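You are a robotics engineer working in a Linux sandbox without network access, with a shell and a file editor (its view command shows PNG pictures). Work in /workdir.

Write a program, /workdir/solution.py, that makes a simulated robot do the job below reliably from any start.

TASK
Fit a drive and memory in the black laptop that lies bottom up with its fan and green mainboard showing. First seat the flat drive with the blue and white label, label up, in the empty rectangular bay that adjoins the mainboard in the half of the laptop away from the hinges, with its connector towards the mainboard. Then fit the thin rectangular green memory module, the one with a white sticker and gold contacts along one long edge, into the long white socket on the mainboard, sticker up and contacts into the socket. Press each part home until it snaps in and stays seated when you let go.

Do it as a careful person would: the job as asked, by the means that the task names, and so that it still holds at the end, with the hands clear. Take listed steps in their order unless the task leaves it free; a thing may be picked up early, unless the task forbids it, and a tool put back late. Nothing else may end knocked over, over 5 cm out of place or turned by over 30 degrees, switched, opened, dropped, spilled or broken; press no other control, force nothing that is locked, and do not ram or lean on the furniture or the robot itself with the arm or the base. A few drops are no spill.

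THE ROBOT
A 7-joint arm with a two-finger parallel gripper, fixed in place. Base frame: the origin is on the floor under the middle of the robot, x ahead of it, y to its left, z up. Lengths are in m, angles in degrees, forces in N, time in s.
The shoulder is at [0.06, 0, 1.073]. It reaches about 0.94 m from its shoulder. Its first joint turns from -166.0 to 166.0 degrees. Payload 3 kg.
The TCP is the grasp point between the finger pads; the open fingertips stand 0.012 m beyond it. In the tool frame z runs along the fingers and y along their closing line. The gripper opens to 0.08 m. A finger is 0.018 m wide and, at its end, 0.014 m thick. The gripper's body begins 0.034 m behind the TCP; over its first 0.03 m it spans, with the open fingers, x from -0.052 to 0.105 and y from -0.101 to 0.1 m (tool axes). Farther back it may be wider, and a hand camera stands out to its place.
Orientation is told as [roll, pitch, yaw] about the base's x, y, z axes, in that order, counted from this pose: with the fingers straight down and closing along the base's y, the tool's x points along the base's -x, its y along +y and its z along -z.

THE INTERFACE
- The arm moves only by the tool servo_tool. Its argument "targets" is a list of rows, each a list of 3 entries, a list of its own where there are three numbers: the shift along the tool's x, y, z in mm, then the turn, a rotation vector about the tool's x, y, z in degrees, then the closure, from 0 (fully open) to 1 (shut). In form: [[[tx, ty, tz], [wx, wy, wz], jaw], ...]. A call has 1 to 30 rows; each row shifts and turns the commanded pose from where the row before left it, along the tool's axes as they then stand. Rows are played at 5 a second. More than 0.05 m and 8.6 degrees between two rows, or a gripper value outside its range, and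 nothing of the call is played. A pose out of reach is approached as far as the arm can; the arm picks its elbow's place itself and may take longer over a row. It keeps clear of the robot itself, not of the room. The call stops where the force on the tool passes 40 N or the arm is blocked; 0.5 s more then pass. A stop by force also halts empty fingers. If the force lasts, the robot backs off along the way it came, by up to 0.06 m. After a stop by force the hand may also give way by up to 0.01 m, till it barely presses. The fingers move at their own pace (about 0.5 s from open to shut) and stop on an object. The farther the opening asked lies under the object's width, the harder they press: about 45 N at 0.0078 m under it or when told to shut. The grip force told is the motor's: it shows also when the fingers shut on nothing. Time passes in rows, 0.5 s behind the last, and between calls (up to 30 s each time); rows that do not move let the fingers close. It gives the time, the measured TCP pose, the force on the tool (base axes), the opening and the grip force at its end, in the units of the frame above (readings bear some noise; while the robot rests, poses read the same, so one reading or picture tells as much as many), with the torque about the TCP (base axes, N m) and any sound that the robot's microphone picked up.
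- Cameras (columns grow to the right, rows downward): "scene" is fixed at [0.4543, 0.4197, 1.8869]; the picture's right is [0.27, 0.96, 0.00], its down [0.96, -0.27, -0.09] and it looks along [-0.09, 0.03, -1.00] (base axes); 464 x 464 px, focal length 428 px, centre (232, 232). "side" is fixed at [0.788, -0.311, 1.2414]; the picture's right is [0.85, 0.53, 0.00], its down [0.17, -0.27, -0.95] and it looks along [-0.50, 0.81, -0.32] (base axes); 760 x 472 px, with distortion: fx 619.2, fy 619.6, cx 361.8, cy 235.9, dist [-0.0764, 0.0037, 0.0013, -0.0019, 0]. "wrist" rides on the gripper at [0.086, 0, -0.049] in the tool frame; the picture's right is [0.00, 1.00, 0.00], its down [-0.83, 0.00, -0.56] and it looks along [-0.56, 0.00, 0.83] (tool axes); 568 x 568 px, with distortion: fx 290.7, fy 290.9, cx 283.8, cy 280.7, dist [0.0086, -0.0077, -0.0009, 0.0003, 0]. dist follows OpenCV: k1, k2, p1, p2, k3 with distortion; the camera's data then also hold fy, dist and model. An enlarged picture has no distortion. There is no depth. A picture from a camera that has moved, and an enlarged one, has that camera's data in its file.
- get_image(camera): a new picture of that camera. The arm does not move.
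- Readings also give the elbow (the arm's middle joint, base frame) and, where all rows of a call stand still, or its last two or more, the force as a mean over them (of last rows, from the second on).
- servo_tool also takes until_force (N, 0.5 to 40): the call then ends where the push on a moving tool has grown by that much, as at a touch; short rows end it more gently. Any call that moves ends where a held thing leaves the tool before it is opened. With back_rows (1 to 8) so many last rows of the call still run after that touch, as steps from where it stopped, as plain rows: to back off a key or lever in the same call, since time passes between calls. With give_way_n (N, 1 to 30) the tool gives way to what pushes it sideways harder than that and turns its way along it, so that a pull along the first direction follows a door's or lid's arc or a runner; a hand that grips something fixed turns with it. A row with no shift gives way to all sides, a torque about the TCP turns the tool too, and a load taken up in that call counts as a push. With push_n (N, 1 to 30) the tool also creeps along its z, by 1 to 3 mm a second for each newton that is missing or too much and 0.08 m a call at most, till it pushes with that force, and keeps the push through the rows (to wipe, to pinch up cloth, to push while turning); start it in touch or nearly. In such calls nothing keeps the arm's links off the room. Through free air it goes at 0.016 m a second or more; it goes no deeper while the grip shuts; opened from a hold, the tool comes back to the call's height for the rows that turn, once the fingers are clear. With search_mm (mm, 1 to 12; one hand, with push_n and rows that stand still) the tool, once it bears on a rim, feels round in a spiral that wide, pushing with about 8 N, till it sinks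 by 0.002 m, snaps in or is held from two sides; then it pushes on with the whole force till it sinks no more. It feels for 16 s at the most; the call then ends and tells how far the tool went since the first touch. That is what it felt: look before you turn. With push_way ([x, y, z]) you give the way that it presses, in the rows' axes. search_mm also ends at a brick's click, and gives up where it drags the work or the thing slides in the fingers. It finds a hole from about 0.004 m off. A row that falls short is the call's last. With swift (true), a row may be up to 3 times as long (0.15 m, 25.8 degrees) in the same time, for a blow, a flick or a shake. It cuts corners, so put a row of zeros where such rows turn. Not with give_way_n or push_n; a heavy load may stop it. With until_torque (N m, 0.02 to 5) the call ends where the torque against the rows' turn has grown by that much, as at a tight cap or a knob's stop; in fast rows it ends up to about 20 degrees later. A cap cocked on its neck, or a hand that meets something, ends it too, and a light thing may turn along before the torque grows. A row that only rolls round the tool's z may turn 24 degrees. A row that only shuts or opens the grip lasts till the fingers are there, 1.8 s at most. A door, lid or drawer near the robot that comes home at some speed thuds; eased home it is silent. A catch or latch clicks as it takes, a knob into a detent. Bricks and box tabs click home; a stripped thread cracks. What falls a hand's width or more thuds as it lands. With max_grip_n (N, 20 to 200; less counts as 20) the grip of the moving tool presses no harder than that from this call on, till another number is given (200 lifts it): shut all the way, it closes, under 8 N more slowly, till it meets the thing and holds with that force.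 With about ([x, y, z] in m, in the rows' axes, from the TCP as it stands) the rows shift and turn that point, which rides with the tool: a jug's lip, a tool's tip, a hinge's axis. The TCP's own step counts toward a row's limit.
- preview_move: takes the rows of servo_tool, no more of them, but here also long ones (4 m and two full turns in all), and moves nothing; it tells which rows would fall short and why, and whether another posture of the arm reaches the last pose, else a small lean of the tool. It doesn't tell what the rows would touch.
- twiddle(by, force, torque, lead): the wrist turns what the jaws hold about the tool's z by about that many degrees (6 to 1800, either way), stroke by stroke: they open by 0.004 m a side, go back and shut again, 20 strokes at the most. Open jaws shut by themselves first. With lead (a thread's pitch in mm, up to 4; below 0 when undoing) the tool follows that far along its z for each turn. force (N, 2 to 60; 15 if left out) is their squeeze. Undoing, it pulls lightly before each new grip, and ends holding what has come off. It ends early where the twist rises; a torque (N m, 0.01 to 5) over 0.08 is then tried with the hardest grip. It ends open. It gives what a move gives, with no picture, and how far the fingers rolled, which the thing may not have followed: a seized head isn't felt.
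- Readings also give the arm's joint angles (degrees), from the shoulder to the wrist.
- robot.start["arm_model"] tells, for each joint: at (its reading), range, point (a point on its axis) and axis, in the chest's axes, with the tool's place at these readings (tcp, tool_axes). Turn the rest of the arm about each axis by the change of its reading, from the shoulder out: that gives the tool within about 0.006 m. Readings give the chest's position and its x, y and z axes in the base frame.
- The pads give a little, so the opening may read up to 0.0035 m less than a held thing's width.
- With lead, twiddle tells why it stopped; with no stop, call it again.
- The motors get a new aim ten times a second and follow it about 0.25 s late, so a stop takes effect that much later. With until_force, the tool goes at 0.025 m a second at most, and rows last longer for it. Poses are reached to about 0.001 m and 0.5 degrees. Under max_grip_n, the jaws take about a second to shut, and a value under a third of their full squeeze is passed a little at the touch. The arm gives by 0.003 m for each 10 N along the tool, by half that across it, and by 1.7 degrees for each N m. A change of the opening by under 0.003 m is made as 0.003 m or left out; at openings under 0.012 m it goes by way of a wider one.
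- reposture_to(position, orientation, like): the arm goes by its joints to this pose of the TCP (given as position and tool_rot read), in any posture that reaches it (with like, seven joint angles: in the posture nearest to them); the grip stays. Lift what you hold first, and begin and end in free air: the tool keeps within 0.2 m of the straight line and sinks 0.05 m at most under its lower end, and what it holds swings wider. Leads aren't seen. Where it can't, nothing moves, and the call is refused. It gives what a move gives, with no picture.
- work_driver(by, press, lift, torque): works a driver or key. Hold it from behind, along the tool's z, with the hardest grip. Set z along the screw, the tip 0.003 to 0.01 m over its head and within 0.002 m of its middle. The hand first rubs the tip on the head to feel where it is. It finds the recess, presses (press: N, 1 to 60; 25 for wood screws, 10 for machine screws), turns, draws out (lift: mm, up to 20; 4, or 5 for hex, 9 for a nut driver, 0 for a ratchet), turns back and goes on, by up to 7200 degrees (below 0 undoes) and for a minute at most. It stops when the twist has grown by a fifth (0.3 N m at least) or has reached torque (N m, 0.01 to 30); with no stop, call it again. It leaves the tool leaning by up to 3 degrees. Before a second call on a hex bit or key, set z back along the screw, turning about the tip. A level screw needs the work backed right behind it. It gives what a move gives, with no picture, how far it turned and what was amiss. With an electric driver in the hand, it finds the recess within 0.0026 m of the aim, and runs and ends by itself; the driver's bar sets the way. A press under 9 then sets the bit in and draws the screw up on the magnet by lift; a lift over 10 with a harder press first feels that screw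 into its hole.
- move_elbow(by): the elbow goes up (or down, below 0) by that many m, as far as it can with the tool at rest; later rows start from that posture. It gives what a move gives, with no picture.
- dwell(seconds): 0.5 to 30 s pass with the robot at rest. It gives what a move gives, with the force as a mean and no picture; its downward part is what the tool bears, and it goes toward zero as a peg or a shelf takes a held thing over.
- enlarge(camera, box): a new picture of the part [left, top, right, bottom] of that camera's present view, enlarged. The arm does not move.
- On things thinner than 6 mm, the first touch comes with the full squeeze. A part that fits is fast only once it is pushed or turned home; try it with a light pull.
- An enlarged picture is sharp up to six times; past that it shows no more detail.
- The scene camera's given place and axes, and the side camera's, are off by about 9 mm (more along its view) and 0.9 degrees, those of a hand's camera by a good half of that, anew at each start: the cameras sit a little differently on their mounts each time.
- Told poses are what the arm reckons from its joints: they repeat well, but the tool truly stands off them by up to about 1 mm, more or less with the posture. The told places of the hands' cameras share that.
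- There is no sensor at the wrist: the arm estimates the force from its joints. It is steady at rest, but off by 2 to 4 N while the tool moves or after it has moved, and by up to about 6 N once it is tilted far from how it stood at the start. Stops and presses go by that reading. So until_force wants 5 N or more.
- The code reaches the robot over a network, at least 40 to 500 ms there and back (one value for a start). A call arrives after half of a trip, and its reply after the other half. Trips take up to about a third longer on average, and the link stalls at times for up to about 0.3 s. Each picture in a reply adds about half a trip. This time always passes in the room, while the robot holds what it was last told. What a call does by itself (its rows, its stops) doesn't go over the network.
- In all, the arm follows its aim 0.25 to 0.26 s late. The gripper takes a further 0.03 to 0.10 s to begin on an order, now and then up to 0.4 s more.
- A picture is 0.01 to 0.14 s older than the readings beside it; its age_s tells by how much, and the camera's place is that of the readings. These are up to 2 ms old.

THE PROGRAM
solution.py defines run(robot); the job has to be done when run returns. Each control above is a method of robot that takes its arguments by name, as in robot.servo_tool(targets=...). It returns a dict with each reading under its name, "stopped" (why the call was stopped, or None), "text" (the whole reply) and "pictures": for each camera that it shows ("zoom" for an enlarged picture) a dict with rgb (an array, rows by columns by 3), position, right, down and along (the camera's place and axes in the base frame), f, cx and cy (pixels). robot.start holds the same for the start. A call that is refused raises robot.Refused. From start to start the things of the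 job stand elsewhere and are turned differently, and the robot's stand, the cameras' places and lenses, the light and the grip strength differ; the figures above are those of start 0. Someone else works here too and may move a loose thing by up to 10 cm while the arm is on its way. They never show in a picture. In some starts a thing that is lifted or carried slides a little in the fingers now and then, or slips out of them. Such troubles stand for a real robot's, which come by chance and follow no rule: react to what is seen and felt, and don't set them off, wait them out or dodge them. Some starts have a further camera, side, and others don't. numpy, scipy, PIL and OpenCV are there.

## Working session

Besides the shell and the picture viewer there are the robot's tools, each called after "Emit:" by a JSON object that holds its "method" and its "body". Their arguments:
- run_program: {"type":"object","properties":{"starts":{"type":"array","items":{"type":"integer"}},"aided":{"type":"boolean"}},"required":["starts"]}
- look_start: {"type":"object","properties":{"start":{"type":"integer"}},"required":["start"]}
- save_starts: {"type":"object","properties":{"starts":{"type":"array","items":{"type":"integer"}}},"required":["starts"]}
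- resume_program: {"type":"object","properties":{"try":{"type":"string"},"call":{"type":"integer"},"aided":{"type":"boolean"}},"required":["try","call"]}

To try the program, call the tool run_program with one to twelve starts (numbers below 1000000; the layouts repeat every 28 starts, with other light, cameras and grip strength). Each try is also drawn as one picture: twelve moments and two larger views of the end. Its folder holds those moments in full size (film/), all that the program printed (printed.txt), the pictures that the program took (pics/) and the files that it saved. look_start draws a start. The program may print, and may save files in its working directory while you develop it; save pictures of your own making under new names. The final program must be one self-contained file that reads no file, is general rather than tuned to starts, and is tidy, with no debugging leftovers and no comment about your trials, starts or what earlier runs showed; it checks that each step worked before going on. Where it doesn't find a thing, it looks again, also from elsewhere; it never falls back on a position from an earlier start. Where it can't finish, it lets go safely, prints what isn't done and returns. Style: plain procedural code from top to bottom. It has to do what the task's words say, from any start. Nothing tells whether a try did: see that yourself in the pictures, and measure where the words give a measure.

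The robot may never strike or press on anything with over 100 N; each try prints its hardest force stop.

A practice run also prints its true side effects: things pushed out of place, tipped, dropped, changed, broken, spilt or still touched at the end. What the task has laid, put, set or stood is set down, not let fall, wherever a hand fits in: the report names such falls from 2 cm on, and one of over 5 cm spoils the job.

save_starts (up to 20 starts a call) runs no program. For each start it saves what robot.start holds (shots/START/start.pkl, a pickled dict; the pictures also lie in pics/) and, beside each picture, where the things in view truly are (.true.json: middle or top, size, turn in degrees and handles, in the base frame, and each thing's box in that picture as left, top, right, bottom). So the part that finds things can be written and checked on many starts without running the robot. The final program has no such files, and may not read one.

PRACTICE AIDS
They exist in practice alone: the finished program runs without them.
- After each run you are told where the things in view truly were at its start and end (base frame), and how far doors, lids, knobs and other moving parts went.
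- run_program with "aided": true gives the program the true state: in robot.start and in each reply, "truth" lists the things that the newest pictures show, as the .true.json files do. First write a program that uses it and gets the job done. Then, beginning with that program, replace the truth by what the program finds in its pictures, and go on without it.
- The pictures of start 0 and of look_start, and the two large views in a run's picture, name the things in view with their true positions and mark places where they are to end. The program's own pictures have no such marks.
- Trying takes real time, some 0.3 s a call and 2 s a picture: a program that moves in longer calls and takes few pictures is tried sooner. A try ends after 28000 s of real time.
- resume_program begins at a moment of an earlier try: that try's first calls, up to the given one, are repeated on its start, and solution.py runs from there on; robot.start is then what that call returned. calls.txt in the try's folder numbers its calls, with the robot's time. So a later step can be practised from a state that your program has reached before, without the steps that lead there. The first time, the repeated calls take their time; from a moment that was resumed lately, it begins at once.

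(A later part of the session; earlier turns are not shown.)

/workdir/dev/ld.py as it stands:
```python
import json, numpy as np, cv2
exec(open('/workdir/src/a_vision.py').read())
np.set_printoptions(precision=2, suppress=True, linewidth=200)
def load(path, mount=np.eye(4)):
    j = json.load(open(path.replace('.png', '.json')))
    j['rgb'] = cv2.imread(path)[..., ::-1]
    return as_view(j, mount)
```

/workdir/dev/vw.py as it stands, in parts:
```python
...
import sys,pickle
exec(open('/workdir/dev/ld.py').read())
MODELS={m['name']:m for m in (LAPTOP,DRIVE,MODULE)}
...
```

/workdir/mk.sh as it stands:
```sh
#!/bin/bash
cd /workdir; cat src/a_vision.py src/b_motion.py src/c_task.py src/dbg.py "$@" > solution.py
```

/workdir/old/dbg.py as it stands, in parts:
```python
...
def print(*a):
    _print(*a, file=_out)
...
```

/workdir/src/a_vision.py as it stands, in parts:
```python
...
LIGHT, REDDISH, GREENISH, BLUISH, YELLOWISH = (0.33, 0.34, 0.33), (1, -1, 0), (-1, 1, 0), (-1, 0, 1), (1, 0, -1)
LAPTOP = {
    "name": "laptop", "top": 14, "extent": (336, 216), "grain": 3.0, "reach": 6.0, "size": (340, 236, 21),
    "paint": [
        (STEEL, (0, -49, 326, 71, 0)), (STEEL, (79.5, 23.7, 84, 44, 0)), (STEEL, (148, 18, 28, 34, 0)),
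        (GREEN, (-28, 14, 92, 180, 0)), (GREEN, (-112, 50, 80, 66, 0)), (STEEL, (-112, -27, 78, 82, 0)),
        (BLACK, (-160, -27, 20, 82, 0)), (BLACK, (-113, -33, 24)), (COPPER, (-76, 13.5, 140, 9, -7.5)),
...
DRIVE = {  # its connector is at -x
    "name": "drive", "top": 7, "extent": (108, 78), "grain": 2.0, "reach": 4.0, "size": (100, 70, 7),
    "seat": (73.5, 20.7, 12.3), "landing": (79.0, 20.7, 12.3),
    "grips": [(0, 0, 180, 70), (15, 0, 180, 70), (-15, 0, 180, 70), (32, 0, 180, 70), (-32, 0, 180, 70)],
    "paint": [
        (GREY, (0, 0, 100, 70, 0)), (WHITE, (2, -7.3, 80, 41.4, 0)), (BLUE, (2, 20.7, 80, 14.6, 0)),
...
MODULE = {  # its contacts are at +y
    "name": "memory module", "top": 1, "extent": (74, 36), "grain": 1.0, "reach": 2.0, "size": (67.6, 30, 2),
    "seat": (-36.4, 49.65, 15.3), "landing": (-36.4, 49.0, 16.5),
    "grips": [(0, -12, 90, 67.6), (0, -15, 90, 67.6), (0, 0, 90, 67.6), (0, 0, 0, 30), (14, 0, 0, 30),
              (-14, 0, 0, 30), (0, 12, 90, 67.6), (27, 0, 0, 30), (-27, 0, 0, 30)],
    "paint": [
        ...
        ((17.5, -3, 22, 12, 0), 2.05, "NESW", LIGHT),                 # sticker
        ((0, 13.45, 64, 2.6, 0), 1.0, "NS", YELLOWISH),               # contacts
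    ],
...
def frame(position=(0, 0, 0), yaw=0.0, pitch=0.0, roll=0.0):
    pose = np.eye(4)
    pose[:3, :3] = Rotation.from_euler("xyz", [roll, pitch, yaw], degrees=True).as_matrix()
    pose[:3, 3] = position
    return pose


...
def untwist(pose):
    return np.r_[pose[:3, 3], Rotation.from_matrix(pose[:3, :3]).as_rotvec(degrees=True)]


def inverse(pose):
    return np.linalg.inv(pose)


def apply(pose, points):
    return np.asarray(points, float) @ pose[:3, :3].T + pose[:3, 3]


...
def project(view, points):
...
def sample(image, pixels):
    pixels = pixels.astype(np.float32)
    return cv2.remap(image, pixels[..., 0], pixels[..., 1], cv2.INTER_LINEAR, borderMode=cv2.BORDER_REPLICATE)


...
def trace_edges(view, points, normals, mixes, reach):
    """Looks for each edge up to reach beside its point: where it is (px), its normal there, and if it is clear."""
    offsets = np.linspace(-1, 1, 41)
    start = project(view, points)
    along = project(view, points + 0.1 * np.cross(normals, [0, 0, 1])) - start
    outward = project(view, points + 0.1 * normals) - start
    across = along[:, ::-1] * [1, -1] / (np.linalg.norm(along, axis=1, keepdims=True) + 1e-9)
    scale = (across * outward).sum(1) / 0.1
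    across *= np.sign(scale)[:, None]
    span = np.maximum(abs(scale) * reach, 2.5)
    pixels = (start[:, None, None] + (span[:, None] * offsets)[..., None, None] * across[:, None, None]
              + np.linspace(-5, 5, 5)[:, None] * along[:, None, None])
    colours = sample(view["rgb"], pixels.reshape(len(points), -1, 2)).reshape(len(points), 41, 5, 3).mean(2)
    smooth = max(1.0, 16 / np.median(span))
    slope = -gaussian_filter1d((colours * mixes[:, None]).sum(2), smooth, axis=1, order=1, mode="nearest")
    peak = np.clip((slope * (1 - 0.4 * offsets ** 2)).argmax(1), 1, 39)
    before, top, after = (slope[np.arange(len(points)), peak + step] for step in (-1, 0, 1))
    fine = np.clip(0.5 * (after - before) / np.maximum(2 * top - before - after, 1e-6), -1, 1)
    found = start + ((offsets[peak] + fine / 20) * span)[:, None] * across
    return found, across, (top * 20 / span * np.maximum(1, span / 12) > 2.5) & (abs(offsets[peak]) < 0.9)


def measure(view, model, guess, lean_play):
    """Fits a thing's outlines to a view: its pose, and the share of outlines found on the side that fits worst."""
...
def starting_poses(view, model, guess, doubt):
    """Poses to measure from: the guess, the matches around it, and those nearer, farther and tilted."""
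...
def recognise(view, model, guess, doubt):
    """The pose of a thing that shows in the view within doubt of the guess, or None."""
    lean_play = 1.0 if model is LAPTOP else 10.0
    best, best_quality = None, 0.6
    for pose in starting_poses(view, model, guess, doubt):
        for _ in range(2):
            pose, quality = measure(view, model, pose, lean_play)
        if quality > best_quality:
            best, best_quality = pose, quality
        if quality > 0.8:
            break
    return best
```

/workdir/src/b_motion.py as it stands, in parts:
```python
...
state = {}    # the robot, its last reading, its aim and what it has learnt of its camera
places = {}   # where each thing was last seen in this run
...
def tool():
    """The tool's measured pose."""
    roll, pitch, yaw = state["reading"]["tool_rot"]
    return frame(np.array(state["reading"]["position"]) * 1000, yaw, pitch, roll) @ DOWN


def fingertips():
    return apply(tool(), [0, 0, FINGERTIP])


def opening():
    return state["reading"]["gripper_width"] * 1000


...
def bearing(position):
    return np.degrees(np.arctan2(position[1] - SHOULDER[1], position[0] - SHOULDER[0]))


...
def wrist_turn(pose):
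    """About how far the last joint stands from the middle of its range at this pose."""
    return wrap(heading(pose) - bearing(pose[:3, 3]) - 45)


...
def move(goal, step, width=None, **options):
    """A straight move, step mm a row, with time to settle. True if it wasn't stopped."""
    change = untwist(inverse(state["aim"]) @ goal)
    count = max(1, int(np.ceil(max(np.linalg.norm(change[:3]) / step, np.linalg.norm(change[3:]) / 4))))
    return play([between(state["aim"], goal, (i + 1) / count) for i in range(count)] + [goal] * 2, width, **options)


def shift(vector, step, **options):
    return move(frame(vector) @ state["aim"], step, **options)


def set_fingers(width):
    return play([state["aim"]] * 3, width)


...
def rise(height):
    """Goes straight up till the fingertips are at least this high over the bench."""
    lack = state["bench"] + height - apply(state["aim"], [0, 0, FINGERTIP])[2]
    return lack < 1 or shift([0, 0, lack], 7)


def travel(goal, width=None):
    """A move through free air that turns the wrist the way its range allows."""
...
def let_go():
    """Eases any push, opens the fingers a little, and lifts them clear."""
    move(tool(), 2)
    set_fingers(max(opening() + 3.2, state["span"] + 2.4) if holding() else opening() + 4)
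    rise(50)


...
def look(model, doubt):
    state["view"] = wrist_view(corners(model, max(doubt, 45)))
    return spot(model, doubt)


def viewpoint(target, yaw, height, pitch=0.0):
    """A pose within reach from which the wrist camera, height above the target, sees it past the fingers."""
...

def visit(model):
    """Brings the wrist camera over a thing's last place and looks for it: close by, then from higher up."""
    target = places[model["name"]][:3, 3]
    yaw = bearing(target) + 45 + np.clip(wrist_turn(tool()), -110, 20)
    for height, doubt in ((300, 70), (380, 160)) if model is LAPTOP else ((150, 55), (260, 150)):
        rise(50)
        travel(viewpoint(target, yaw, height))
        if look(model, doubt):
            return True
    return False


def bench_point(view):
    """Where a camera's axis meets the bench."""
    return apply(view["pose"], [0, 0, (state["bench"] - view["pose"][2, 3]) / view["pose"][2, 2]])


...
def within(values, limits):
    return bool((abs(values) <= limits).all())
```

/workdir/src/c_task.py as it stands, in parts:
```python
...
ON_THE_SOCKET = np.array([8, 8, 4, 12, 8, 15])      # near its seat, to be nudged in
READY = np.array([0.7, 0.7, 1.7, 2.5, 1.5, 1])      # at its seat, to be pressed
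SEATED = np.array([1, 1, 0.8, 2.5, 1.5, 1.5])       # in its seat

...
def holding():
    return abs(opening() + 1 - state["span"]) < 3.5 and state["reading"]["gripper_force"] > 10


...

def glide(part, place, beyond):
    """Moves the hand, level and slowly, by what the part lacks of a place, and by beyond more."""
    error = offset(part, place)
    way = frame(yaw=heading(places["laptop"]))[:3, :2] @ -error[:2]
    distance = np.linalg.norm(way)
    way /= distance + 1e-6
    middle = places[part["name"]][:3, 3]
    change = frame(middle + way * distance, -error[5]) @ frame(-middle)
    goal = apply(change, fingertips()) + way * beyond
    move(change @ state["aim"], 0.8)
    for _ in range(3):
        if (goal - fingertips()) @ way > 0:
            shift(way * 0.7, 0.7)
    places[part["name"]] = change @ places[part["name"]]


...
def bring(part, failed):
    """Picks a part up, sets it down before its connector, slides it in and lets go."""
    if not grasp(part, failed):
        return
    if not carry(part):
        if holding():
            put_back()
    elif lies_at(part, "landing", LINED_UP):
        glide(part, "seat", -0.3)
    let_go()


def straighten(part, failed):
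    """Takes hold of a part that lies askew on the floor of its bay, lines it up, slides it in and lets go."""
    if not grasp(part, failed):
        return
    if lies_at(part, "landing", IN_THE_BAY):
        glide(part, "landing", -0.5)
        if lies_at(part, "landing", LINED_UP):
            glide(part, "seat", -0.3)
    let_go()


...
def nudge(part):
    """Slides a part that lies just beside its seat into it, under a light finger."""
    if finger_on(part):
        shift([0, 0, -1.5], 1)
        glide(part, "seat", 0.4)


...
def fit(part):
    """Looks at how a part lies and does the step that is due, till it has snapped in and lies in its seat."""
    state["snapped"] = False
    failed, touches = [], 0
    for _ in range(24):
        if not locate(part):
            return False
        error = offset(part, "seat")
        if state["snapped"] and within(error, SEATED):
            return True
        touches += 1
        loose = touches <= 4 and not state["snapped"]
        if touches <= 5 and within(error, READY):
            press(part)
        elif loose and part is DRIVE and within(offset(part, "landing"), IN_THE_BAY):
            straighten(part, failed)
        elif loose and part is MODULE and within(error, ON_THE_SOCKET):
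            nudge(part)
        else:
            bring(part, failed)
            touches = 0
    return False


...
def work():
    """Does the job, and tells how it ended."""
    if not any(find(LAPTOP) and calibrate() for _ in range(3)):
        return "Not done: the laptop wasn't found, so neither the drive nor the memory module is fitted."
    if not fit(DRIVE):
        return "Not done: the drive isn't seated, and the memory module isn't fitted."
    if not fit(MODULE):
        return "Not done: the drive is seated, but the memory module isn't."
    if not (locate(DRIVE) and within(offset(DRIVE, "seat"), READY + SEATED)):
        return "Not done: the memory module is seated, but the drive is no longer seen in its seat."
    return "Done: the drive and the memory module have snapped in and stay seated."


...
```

View /tmp/m.png

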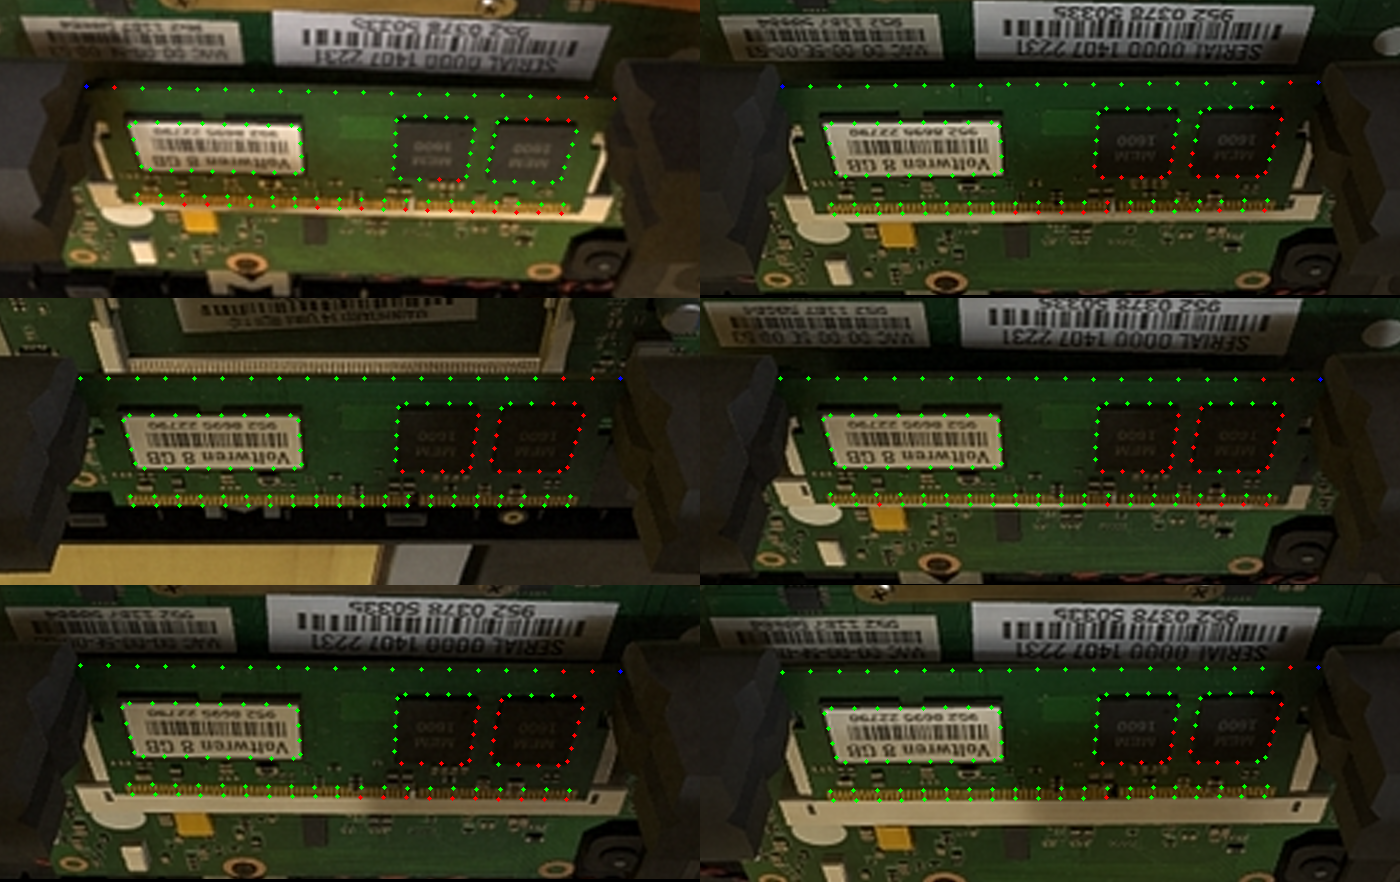

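```bash
cd /workdir && sed -n '/> grasp memory/,/> nudge/p' runs/021_start25/log.txt | grep -v "^see" | cut -c1-140; sed -n '/> carry memory/,/> press/p' runs/021_start13/log.txt | grep -v "^see"| cut -c1-140;  sed -n '/> carry memory/,/> nudge/p' runs/021_start0/log.txt | grep -v "^see"| cut -c1-140
```

```text
> grasp memory module @50
grip (0, -12, 90, 67.6) yaw 90 lean 0 wt -56 44 stretch 416 593 bench 800.1
 #51 t100 [-217.    76.5   40.3] [0.2, -0.5, 45.0] F [ 0.4  0.8 -0.1] w75.8 g0 q4 137 q7 16  
 #53 t102 [-217.2   75.5   17. ] [0.3, -0.5, 45.0] F [-0.5  1.   1.5] w75.8 g0 q4 137 q7 18  
 #54 t104 [-216.8   76.8   16.7] [-0.2, -0.3, 45.0] F [-1.4  0.1  0.7] w75.8 g0 q4 136 q7 18  
 #55 t106 [-216.4   76.9   12.4] [-0.2, -0.3, 45.0] F [-1.   1.1  2.1] w75.8 g0 q4 136 q7 18 touch 
 #56 t107 [-216.2   77.    12.3] [0.0, -0.3, 45.0] F [-0.9  0.9  1.9] w75.8 g0 q4 136 q7 18 touch 
 #57 t108 [-216.1   76.9   12.3] [0.0, -0.3, 45.0] F [-1.1  0.8  1.7] w75.8 g0 q4 136 q7 18  
 #58 t110 [-216.2   77.    12.4] [0.0, -0.3, 45.0] F [-0.9  0.8  1.4] w66.4 g34 q4 136 q7 18  
> carry memory module @58
 #59 t112 [-216.7   76.7   47.1] [0.0, -0.3, 45.0] F [-0.9  1.8 -1.2] w66.4 g34 q4 137 q7 16  
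 #60 t117 [-38.3  36.   47.6] [0.2, 0.0, 140.0] F [-1.6  1.6 -0.8] w66.4 g35 q4 96 q7 -75  
  offset landing [-1.57 -0.26 18.99 -0.06  0.29  0.25]
 #62 t120 [-38.4  36.1  32.4] [0.2, 0.0, 140.0] F [ 0.4  1.  -0.4] w66.4 g34 q4 96 q7 -75  
  offset landing [-1.92 -0.48  3.85  0.01  0.28  0.27]
 #64 t123 [-37.2  36.1  32.7] [-0.5, -0.2, 139.5] F [-0.2  1.   0.3] w66.4 g34 q4 96 q7 -74  
  offset landing [-0.11 -0.59  4.15  0.17 -0.44 -0.24]
 #66 t128 [-36.1  36.   29.8] [-0.5, -0.2, 139.5] F [-0.2  0.9  2. ] w66.4 g34 q4 96 q7 -74 touch 
 #67 t129 [-35.8  36.3  29.8] [-0.5, -0.2, 139.5] F [-0.4  1.7  1.2] w66.4 g34 q4 96 q7 -74 touch 
> let_go @68
 #69 t132 [-36.4  36.   30.1] [-0.6, -0.2, 139.5] F [ 2.6  1.6 -0.1] w66.4 g34 q4 96 q7 -74  
 #70 t134 [-38.   35.4  29.9] [-0.6, -0.2, 139.5] F [0.3 2.4 0.6] w70.6 g0 q4 96 q7 -74  
 #71 t136 [-37.5  35.6  62.1] [-0.6, -0.2, 139.5] F [-0.3  0.7  0.5] w70.4 g0 q4 96 q7 -75  
> locate memory module @71
 #72 t138 [-27.7  72.5 117.8] [0.2, -0.1, 116.8] F [-1.   1.3 -1.3] w70.4 g0 q4 92 q7 -53  
  offset seat [ 0.17  0.12  2.1   2.4   0.2  -1.54]
> nudge memory module @73
> carry memory module @50
 #51 t115 [215.2 -23.5  14.2] [0.0, -0.5, 44.9] F [ 0.5  1.  -0.5] w66.4 g38 q4 149 q7 1  
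 #52 t117 [215.1 -23.4  49.1] [0.0, -0.5, 44.9] F [ 1.4  2.1 -1.6] w66.4 g38 q4 150 q7 4  
 #53 t123 [-36.9  37.6  46.4] [-0.1, -0.2, -60.1] F [ 1.6  1.8 -0.6] w66.4 g38 q4 99 q7 84  
  offset landing [ 0.25  1.97 18.28 -0.01 -0.56  0.21]
 #55 t127 [-37.3  36.   32.4] [0.2, -0.4, -60.1] F [ 1.4  1.5 -0.1] w66.4 g38 q4 99 q7 84  
  offset landing [-0.15  0.18  4.39 -0.08  0.    0.52]
 #57 t132 [-37.7  36.3  29.7] [0.2, -0.4, -60.1] F [1.7 1.9 0.8] w66.4 g38 q4 99 q7 84 touch 
 #58 t134 [-37.7  36.3  29.7] [0.2, -0.4, -60.1] F [1.3 1.8 0.8] w66.4 g38 q4 99 q7 84 touch 
  offset landing [-0.31  0.34  1.81 -0.01 -0.19  0.22]
> let_go @59
 #60 t138 [-37.5  36.3  29.7] [0.2, -0.4, -60.1] F [1.7 1.7 0.4] w66.4 g39 q4 99 q7 84  
 #61 t139 [-37.3  37.1  29.5] [0.3, -0.4, -60.1] F [1.2 2.3 0.1] w70.4 g0 q4 99 q7 84  
 #62 t142 [-37.5  36.   61.6] [0.2, -0.4, -60.1] F [ 0.9  2.6 -1. ] w70.4 g0 q4 99 q7 85  
> locate memory module @62
 #63 t145 [-51.1  70.8 118.1] [0.1, 0.0, -27.8] F [ 0.8  0.9 -1.2] w70.4 g0 q4 96 q7 54  
  offset seat [ 0.03 -0.31  1.56 -0.65 -0.33 -0.39]
> press memory module @64
> carry memory module @75
 #76 t137 [271.4  81.6  45.8] [0.1, 0.2, -134.5] F [ 0.2 -0.8 -1.9] w66.3 g45 q4 145 q7 -144  
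 #77 t143 [-37.   36.3  46.2] [-0.4, 0.0, 108.2] F [1.6 0.2 0.3] w66.3 g45 q4 75 q7 -55  
  offset landing [-0.49 -0.46 20.12 -0.04 -1.    0.64]
 #79 t145 [-36.6  36.2  30.3] [-1.5, 0.2, 107.7] F [0.1 0.6 0.6] w66.3 g45 q4 76 q7 -53  
  offset landing [-0.   -0.55  4.22 -0.58  0.09  0.18]
 #81 t147 [-36.5  36.1  29.9] [-1.2, 0.2, 107.7] F [ 0.6 -0.4  0. ] w66.3 g45 q4 76 q7 -53 touch 
 #82 t149 [-36.4  36.1  30.1] [-1.5, -0.2, 107.7] F [-0.3 -0.1  0.6] w66.3 g45 q4 76 q7 -53 touch 
  offset landing [ 0.02 -0.8   3.85 -1.18  0.12  0.18]
> let_go @83
 #84 t150 [-37.2  35.2  30.1] [-1.5, -0.2, 107.7] F [-0.1  0.3 -0.2] w66.3 g46 q4 76 q7 -53  
 #85 t151 [-37.2  35.2  30.1] [-1.5, -0.2, 107.7] F [ 0.8  0.3 -0.5] w70.3 g0 q4 76 q7 -53  
 #86 t153 [-37.   35.6  59.6] [-1.5, -0.2, 107.7] F [ 1.1 -0.2 -1.1] w70.3 g0 q4 77 q7 -54  
> locate memory module @86
 #87 t155 [-38.9  21.5 118.1] [0.1, -0.1, 105.2] F [ 0.2  1.4 -1.7] w70.3 g0 q4 71 q7 -52  
  offset seat [-0.56 -2.21  2.07  1.21  0.6  -0.18]
> nudge memory module @88
```

```bash
cd /workdir && cat > dev/top.py <<'EOF'
import sys,pickle
exec(open('/workdir/dev/ld.py').read())
ims=[]
for f in sys.argv[3:]:
    v,name,guess,doubt,r=pickle.load(open(f,'rb')); v['rgb']=v['rgb'].astype(np.float32)
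    g=0.1
    x,y=np.meshgrid(np.arange(-105,35,g),np.arange(80,10,-g))
    im=sample(v['rgb'],project(v,apply(r,np.dstack([x,y,np.full_like(x,float(sys.argv[2]))])))).astype(np.uint8)[...,::-1].copy()
    for X in range(-100,35,10): cv2.putText(im,str(X),(int((X+105)/g),12),0,0.4,(0,255,255)); cv2.line(im,(int((X+105)/g),0),(int((X+105)/g),25),(0,255,255))
    for Y in range(20,80,10): cv2.putText(im,str(Y),(0,int((80-Y)/g)),0,0.4,(0,255,255)); cv2.line(im,(0,int((80-Y)/g)),(25,int((80-Y)/g)),(0,255,255))
    for a,b in((-84.2,-70.2),(-2.6,11.4)):
        cv2.rectangle(im,(int((a+105)/g),int((80-46)/g)),(int((b+105)/g),int((80-28)/g)),(0,0,255),1)
    ims.append(im)
cv2.imwrite(sys.argv[1],np.vstack(ims))
EOF
python3 dev/top.py /tmp/m.png 18 runs/021_start13/view64_lap.pkl runs/021_start0/view112_lap.pkl
```

```text
(no output)
```

View /tmp/m.png

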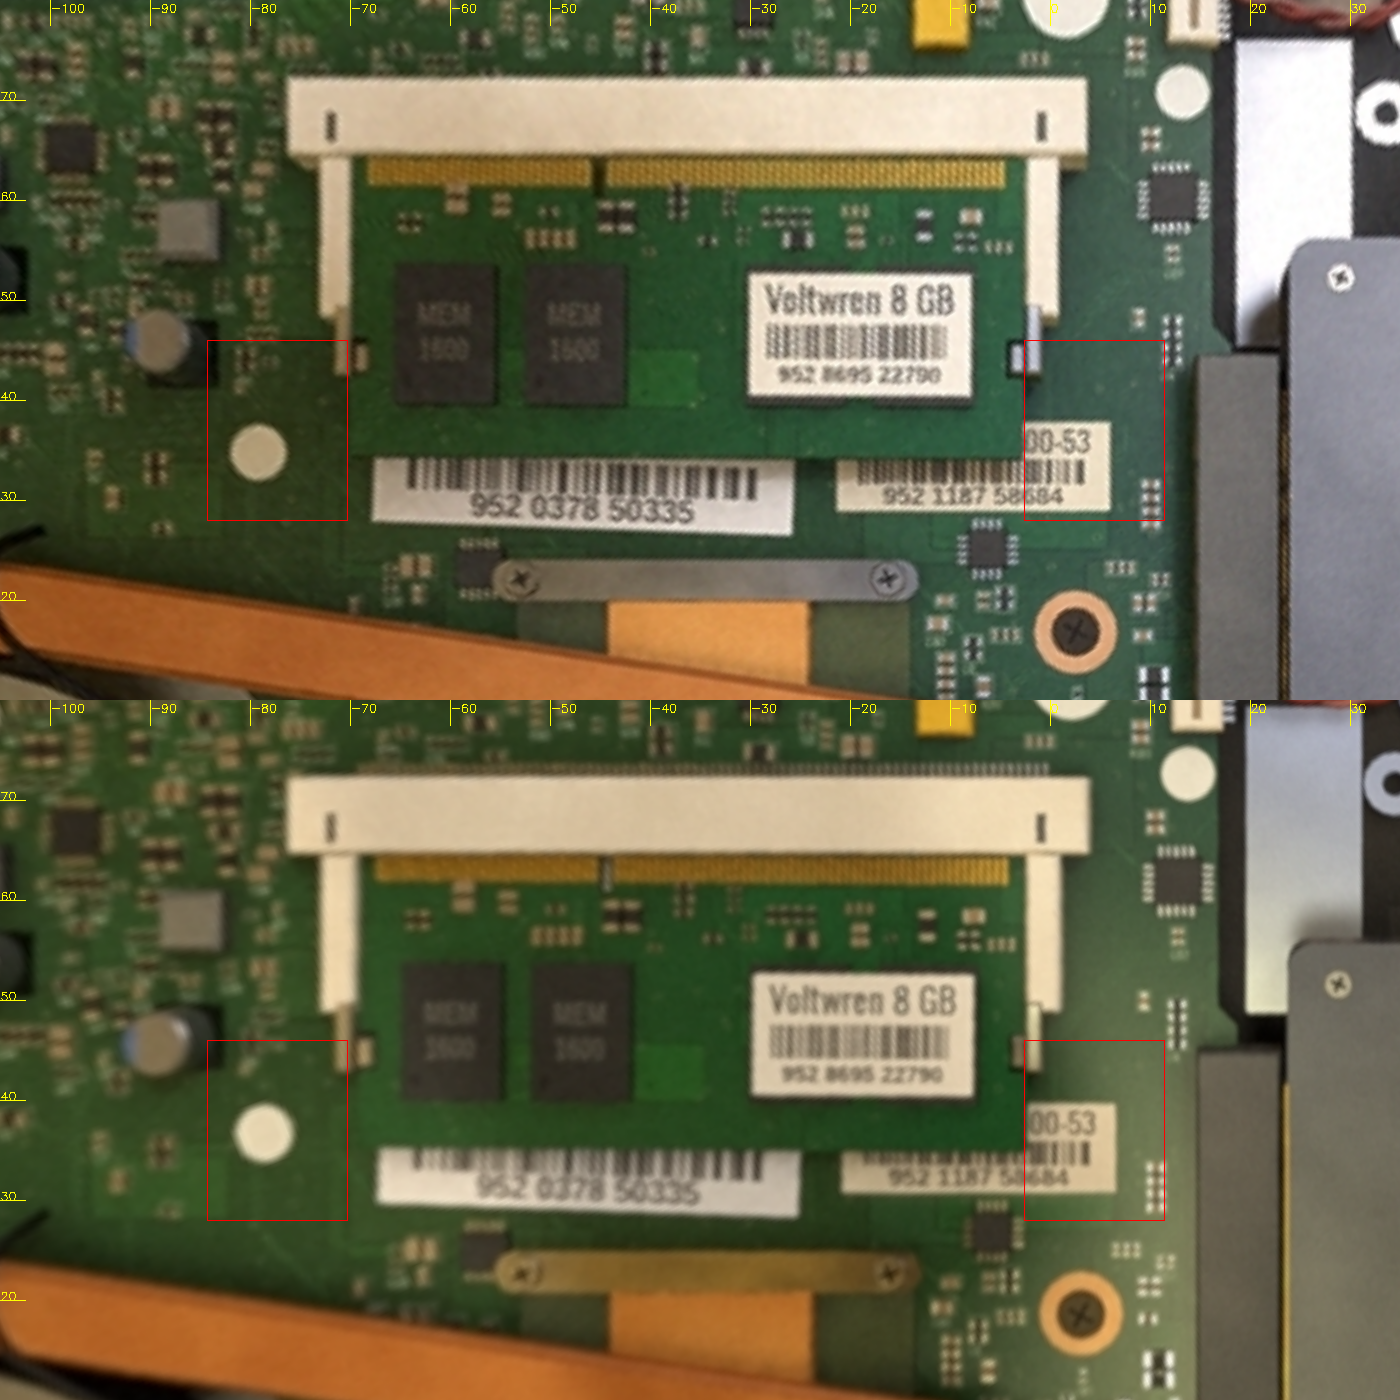

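```bash
cd /workdir && python3 - <<'EOF'
p='src/a_vision.py'; s=open(p).read()
s=s.replace('''    return found, across, (top * 20 / span * np.maximum(1, span / 12) > 2.5) & (abs(offsets[peak]) < 0.9)
''','''    contrast = top * 20 / span * np.maximum(1, span / 12) / np.clip(colours.mean((1, 2)), 25, 100)
    return found, across, (contrast > 0.025) & (abs(offsets[peak]) < 0.9)
''')
s=s.replace('''((0, 13.45, 64, 2.6, 0), 1.0, "NS", YELLOWISH),               # contacts''','''((0, 13.45, 64, 2.6, 0), 1.0, "S", REDDISH),                  # contacts''')
open(p,'w').write(s)
EOF
cat > dev/neg.py <<'EOF'
import sys,pickle,time,glob
from multiprocessing import Pool
exec(open('/workdir/dev/ld.py').read())
cv2.setNumThreads(1)
MODELS={m['name']:m for m in (LAPTOP,DRIVE,MODULE)}
def best(v,m,guess,doubt):
    out=[]
    for pose in starting_poses(v,m,guess,doubt):
        for _ in range(2): pose,q=measure(v,m,pose,1.0 if m is LAPTOP else 10.)
        out.append((q,pose))
    return out
def pos(f):
    v,name,guess,doubt,r=pickle.load(open(f,'rb')); v['rgb']=v['rgb'].astype(np.float32); m=MODELS[name]
    o=best(v,m,guess,doubt); q,p=max(o,key=lambda x:x[0])
    wrong=[a for a,b in o if not (abs(untwist(inverse(p)@b))<[1,1,2,2.5,2.5,1.5]).all()]
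    return f,name,o[0][0],q,max(wrong+[0]),None if r is None else untwist(inverse(r)@p)
def neg(f):
    v,name,guess,doubt,r=pickle.load(open(f,'rb')); v['rgb']=v['rgb'].astype(np.float32)
    if r is None: return 0,0
    return max(q for q,_ in best(v,MODULE,r@frame(MODULE['seat']),55)),max(q for q,_ in best(v,DRIVE,r@frame(DRIVE['seat']),55))
if __name__=='__main__':
    with Pool(8) as P:
        R=P.map(pos,sorted(glob.glob(sys.argv[1])))
        for f,name,q0,q,w,d in R:
            if q<0.85 or w>0.55 or d is None or (abs(d)>[.5,.6,.8,1.2,1.2,.6]).any(): print(f[5:],'first %.2f best %.2f wrong %.2f'%(q0,q,w),d)
        print(len(R),'views')
        if len(sys.argv)>2:
            N=np.array(P.map(neg,sorted(glob.glob('runs/02[01]*/view[468]_lap.pkl')))); print('false',np.sort(N,0)[-4:].T)
EOF
nproc; time OMP_NUM_THREADS=1 python3 dev/neg.py 'runs/02[01]*/view*_mem.pkl' 1
```

```text
2
020_start20/view115_mem.pkl first 0.89 best 0.89 wrong 0.67 None
020_start6/view66_mem.pkl first 1.00 best 1.00 wrong 0.37 None
020_start6/view89_mem.pkl first 1.00 best 1.00 wrong 0.39 [-0.33 -0.12 -0.48 -1.35  0.86 -0.14]
021_start0/view112_mem.pkl first 1.00 best 1.00 wrong 0.74 [ 0.18  0.08  0.45  0.83 -0.01 -0.05]
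021_start0/view70_mem.pkl first 1.00 best 1.00 wrong 0.84 [ 0.   -0.09 -0.01  0.44  0.02 -0.06]
021_start0/view98_mem.pkl first 1.00 best 1.00 wrong 0.74 [ 0.07  0.02  0.15  0.46  0.05 -0.04]
021_start13/view43_mem.pkl first 0.11 best 1.00 wrong 0.25 [ 0.02 -0.09  0.09 -1.33 -0.46 -0.07]
021_start25/view61_mem.pkl first 0.89 best 0.89 wrong 0.33 None
021_start25/view63_mem.pkl first 0.89 best 0.89 wrong 0.41 None
021_start25/view65_mem.pkl first 0.89 best 0.89 wrong 0.42 None
021_start25/view68_mem.pkl first 0.89 best 0.89 wrong 0.40 None
021_start25/view85_mem.pkl first 1.00 best 1.00 wrong 0.74 [ 0.02 -0.01 -0.07 -0.18 -0.02 -0.02]
021_start5/view110_mem.pkl first 0.01 best 0.26 wrong 0.23 None
021_start5/view112_mem.pkl first 0.03 best 1.00 wrong 1.00 [-0.04 -0.15 -1.11 -4.27  0.35 -0.01]
021_start5/view125_mem.pkl first 0.88 best 0.88 wrong 0.33 None
021_start8/view61_mem.pkl first 0.89 best 0.89 wrong 0.30 None
021_start8/view64_mem.pkl first 0.88 best 0.88 wrong 0.39 None
71 views
false [[0.45 0.45 0.45 0.47]
 [0.56 0.56 0.58 0.7 ]]
real	3m13.930s
user	6m18.274s
sys	0m0.485s
```

```bash
cd /workdir && python3 - <<'EOF'
p='src/a_vision.py'; s=open(p).read()
s=s.replace('''"grain": 3.0, "reach": 6.0, "size": (340, 236, 21),''','''"grain": 3.0, "reach": 6.0, "trust": 0.6,
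    "size": (340, 236, 21),''')
s=s.replace('''"grain": 2.0, "reach": 4.0, "size": (100, 70, 7),
    "seat": (73.5, 20.7, 12.3), "landing": (79.0, 20.7, 12.3),''','''"grain": 2.0, "reach": 4.0, "trust": 0.8,
    "size": (100, 70, 7), "seat": (73.5, 20.7, 12.3), "landing": (79.0, 20.7, 12.3), "play": 1.2,''')
s=s.replace('''"grain": 1.0, "reach": 2.0, "size": (67.6, 30, 2),
    "seat": (-36.4, 49.65, 15.3), "landing": (-36.4, 49.0, 16.5),
    "grips": [(0, -12, 90, 67.6), (0, -15, 90, 67.6),''','''"grain": 1.0, "reach": 2.0, "trust": 0.6,
    "size": (67.6, 30, 2), "seat": (-36.4, 49.65, 15.3), "landing": (-36.4, 49.0, 16.5), "play": 0.7,
    "grips": [(0, -16.5, 90, 67.6), (0, -12, 90, 67.6),''')
s=s.replace('''best, best_quality = None, 0.6''','''best, best_quality = None, model["trust"]''').replace("if quality > 0.8:","if quality > 0.86:")
open(p,'w').write(s)

p='src/b_motion.py'; s=open(p).read()
s=s.replace('''    """Eases any push, opens the fingers a little, and lifts them clear."""
    move(tool(), 2)
    set_fingers(max(opening() + 3.2, state["span"] + 2.4) if holding() else opening() + 4)
''','''    """Eases any push, opens the fingers a little, and lifts them clear."""
    shift([0, 0, max(0, (tool() - state["aim"])[2, 3])], 2)
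    set_fingers(opening() + 3.3)
''')
i=s.index('def visit(model):'); j=s.index('def bench_point')
s=s[:i]+'''def glance(model, height, doubt):
    """Brings the wrist camera over a thing's last place and looks for it."""
    target = places[model["name"]][:3, 3]
    rise(50)
    travel(viewpoint(target, bearing(target) + 45 + np.clip(wrist_turn(tool()), -110, 20), height))
    return look(model, doubt)


def visit(model):
    """Looks for a thing from close by; if it has gone, from higher up and then from close by again."""
    height = 300 if model is LAPTOP else 150
    return glance(model, height, 60) or (glance(model, height + 100, 150) and glance(model, height, 60))


'''+s[j:]
open(p,'w').write(s)

p='src/c_task.py'; s=open(p).read()
s=s.replace('''    for _ in range(3):
        if (goal - fingertips()) @ way > 0:
            shift(way * 0.7, 0.7)
''','''    for _ in range(3):
        lack = (goal - fingertips()) * [1, 1, 0]
        if np.linalg.norm(lack) > 0.35:
            shift(0.7 * lack / max(1, np.linalg.norm(lack)), 0.7)
''')
s=s.replace('''READY = np.array([0.7, 0.7, 1.7, 2.5, 1.5, 1])      # at its seat, to be pressed
''','')
s=s.replace('within(error, READY):','within(error, [part["play"], part["play"], 1.8, 2.5, 1.5, 1]):')
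s=s.replace('READY + SEATED','2 * SEATED').replace('glide(part, "seat", -0.3)','glide(part, "seat")').replace('glide(part, "landing", -0.5)','glide(part, "landing")').replace('glide(part, "seat", 0.4)','glide(part, "seat", 0.7)').replace('def glide(part, place, beyond):','def glide(part, place, beyond=0.0):')
open(p,'w').write(s)
EOF
./mk.sh
```

```text
(no output)
```

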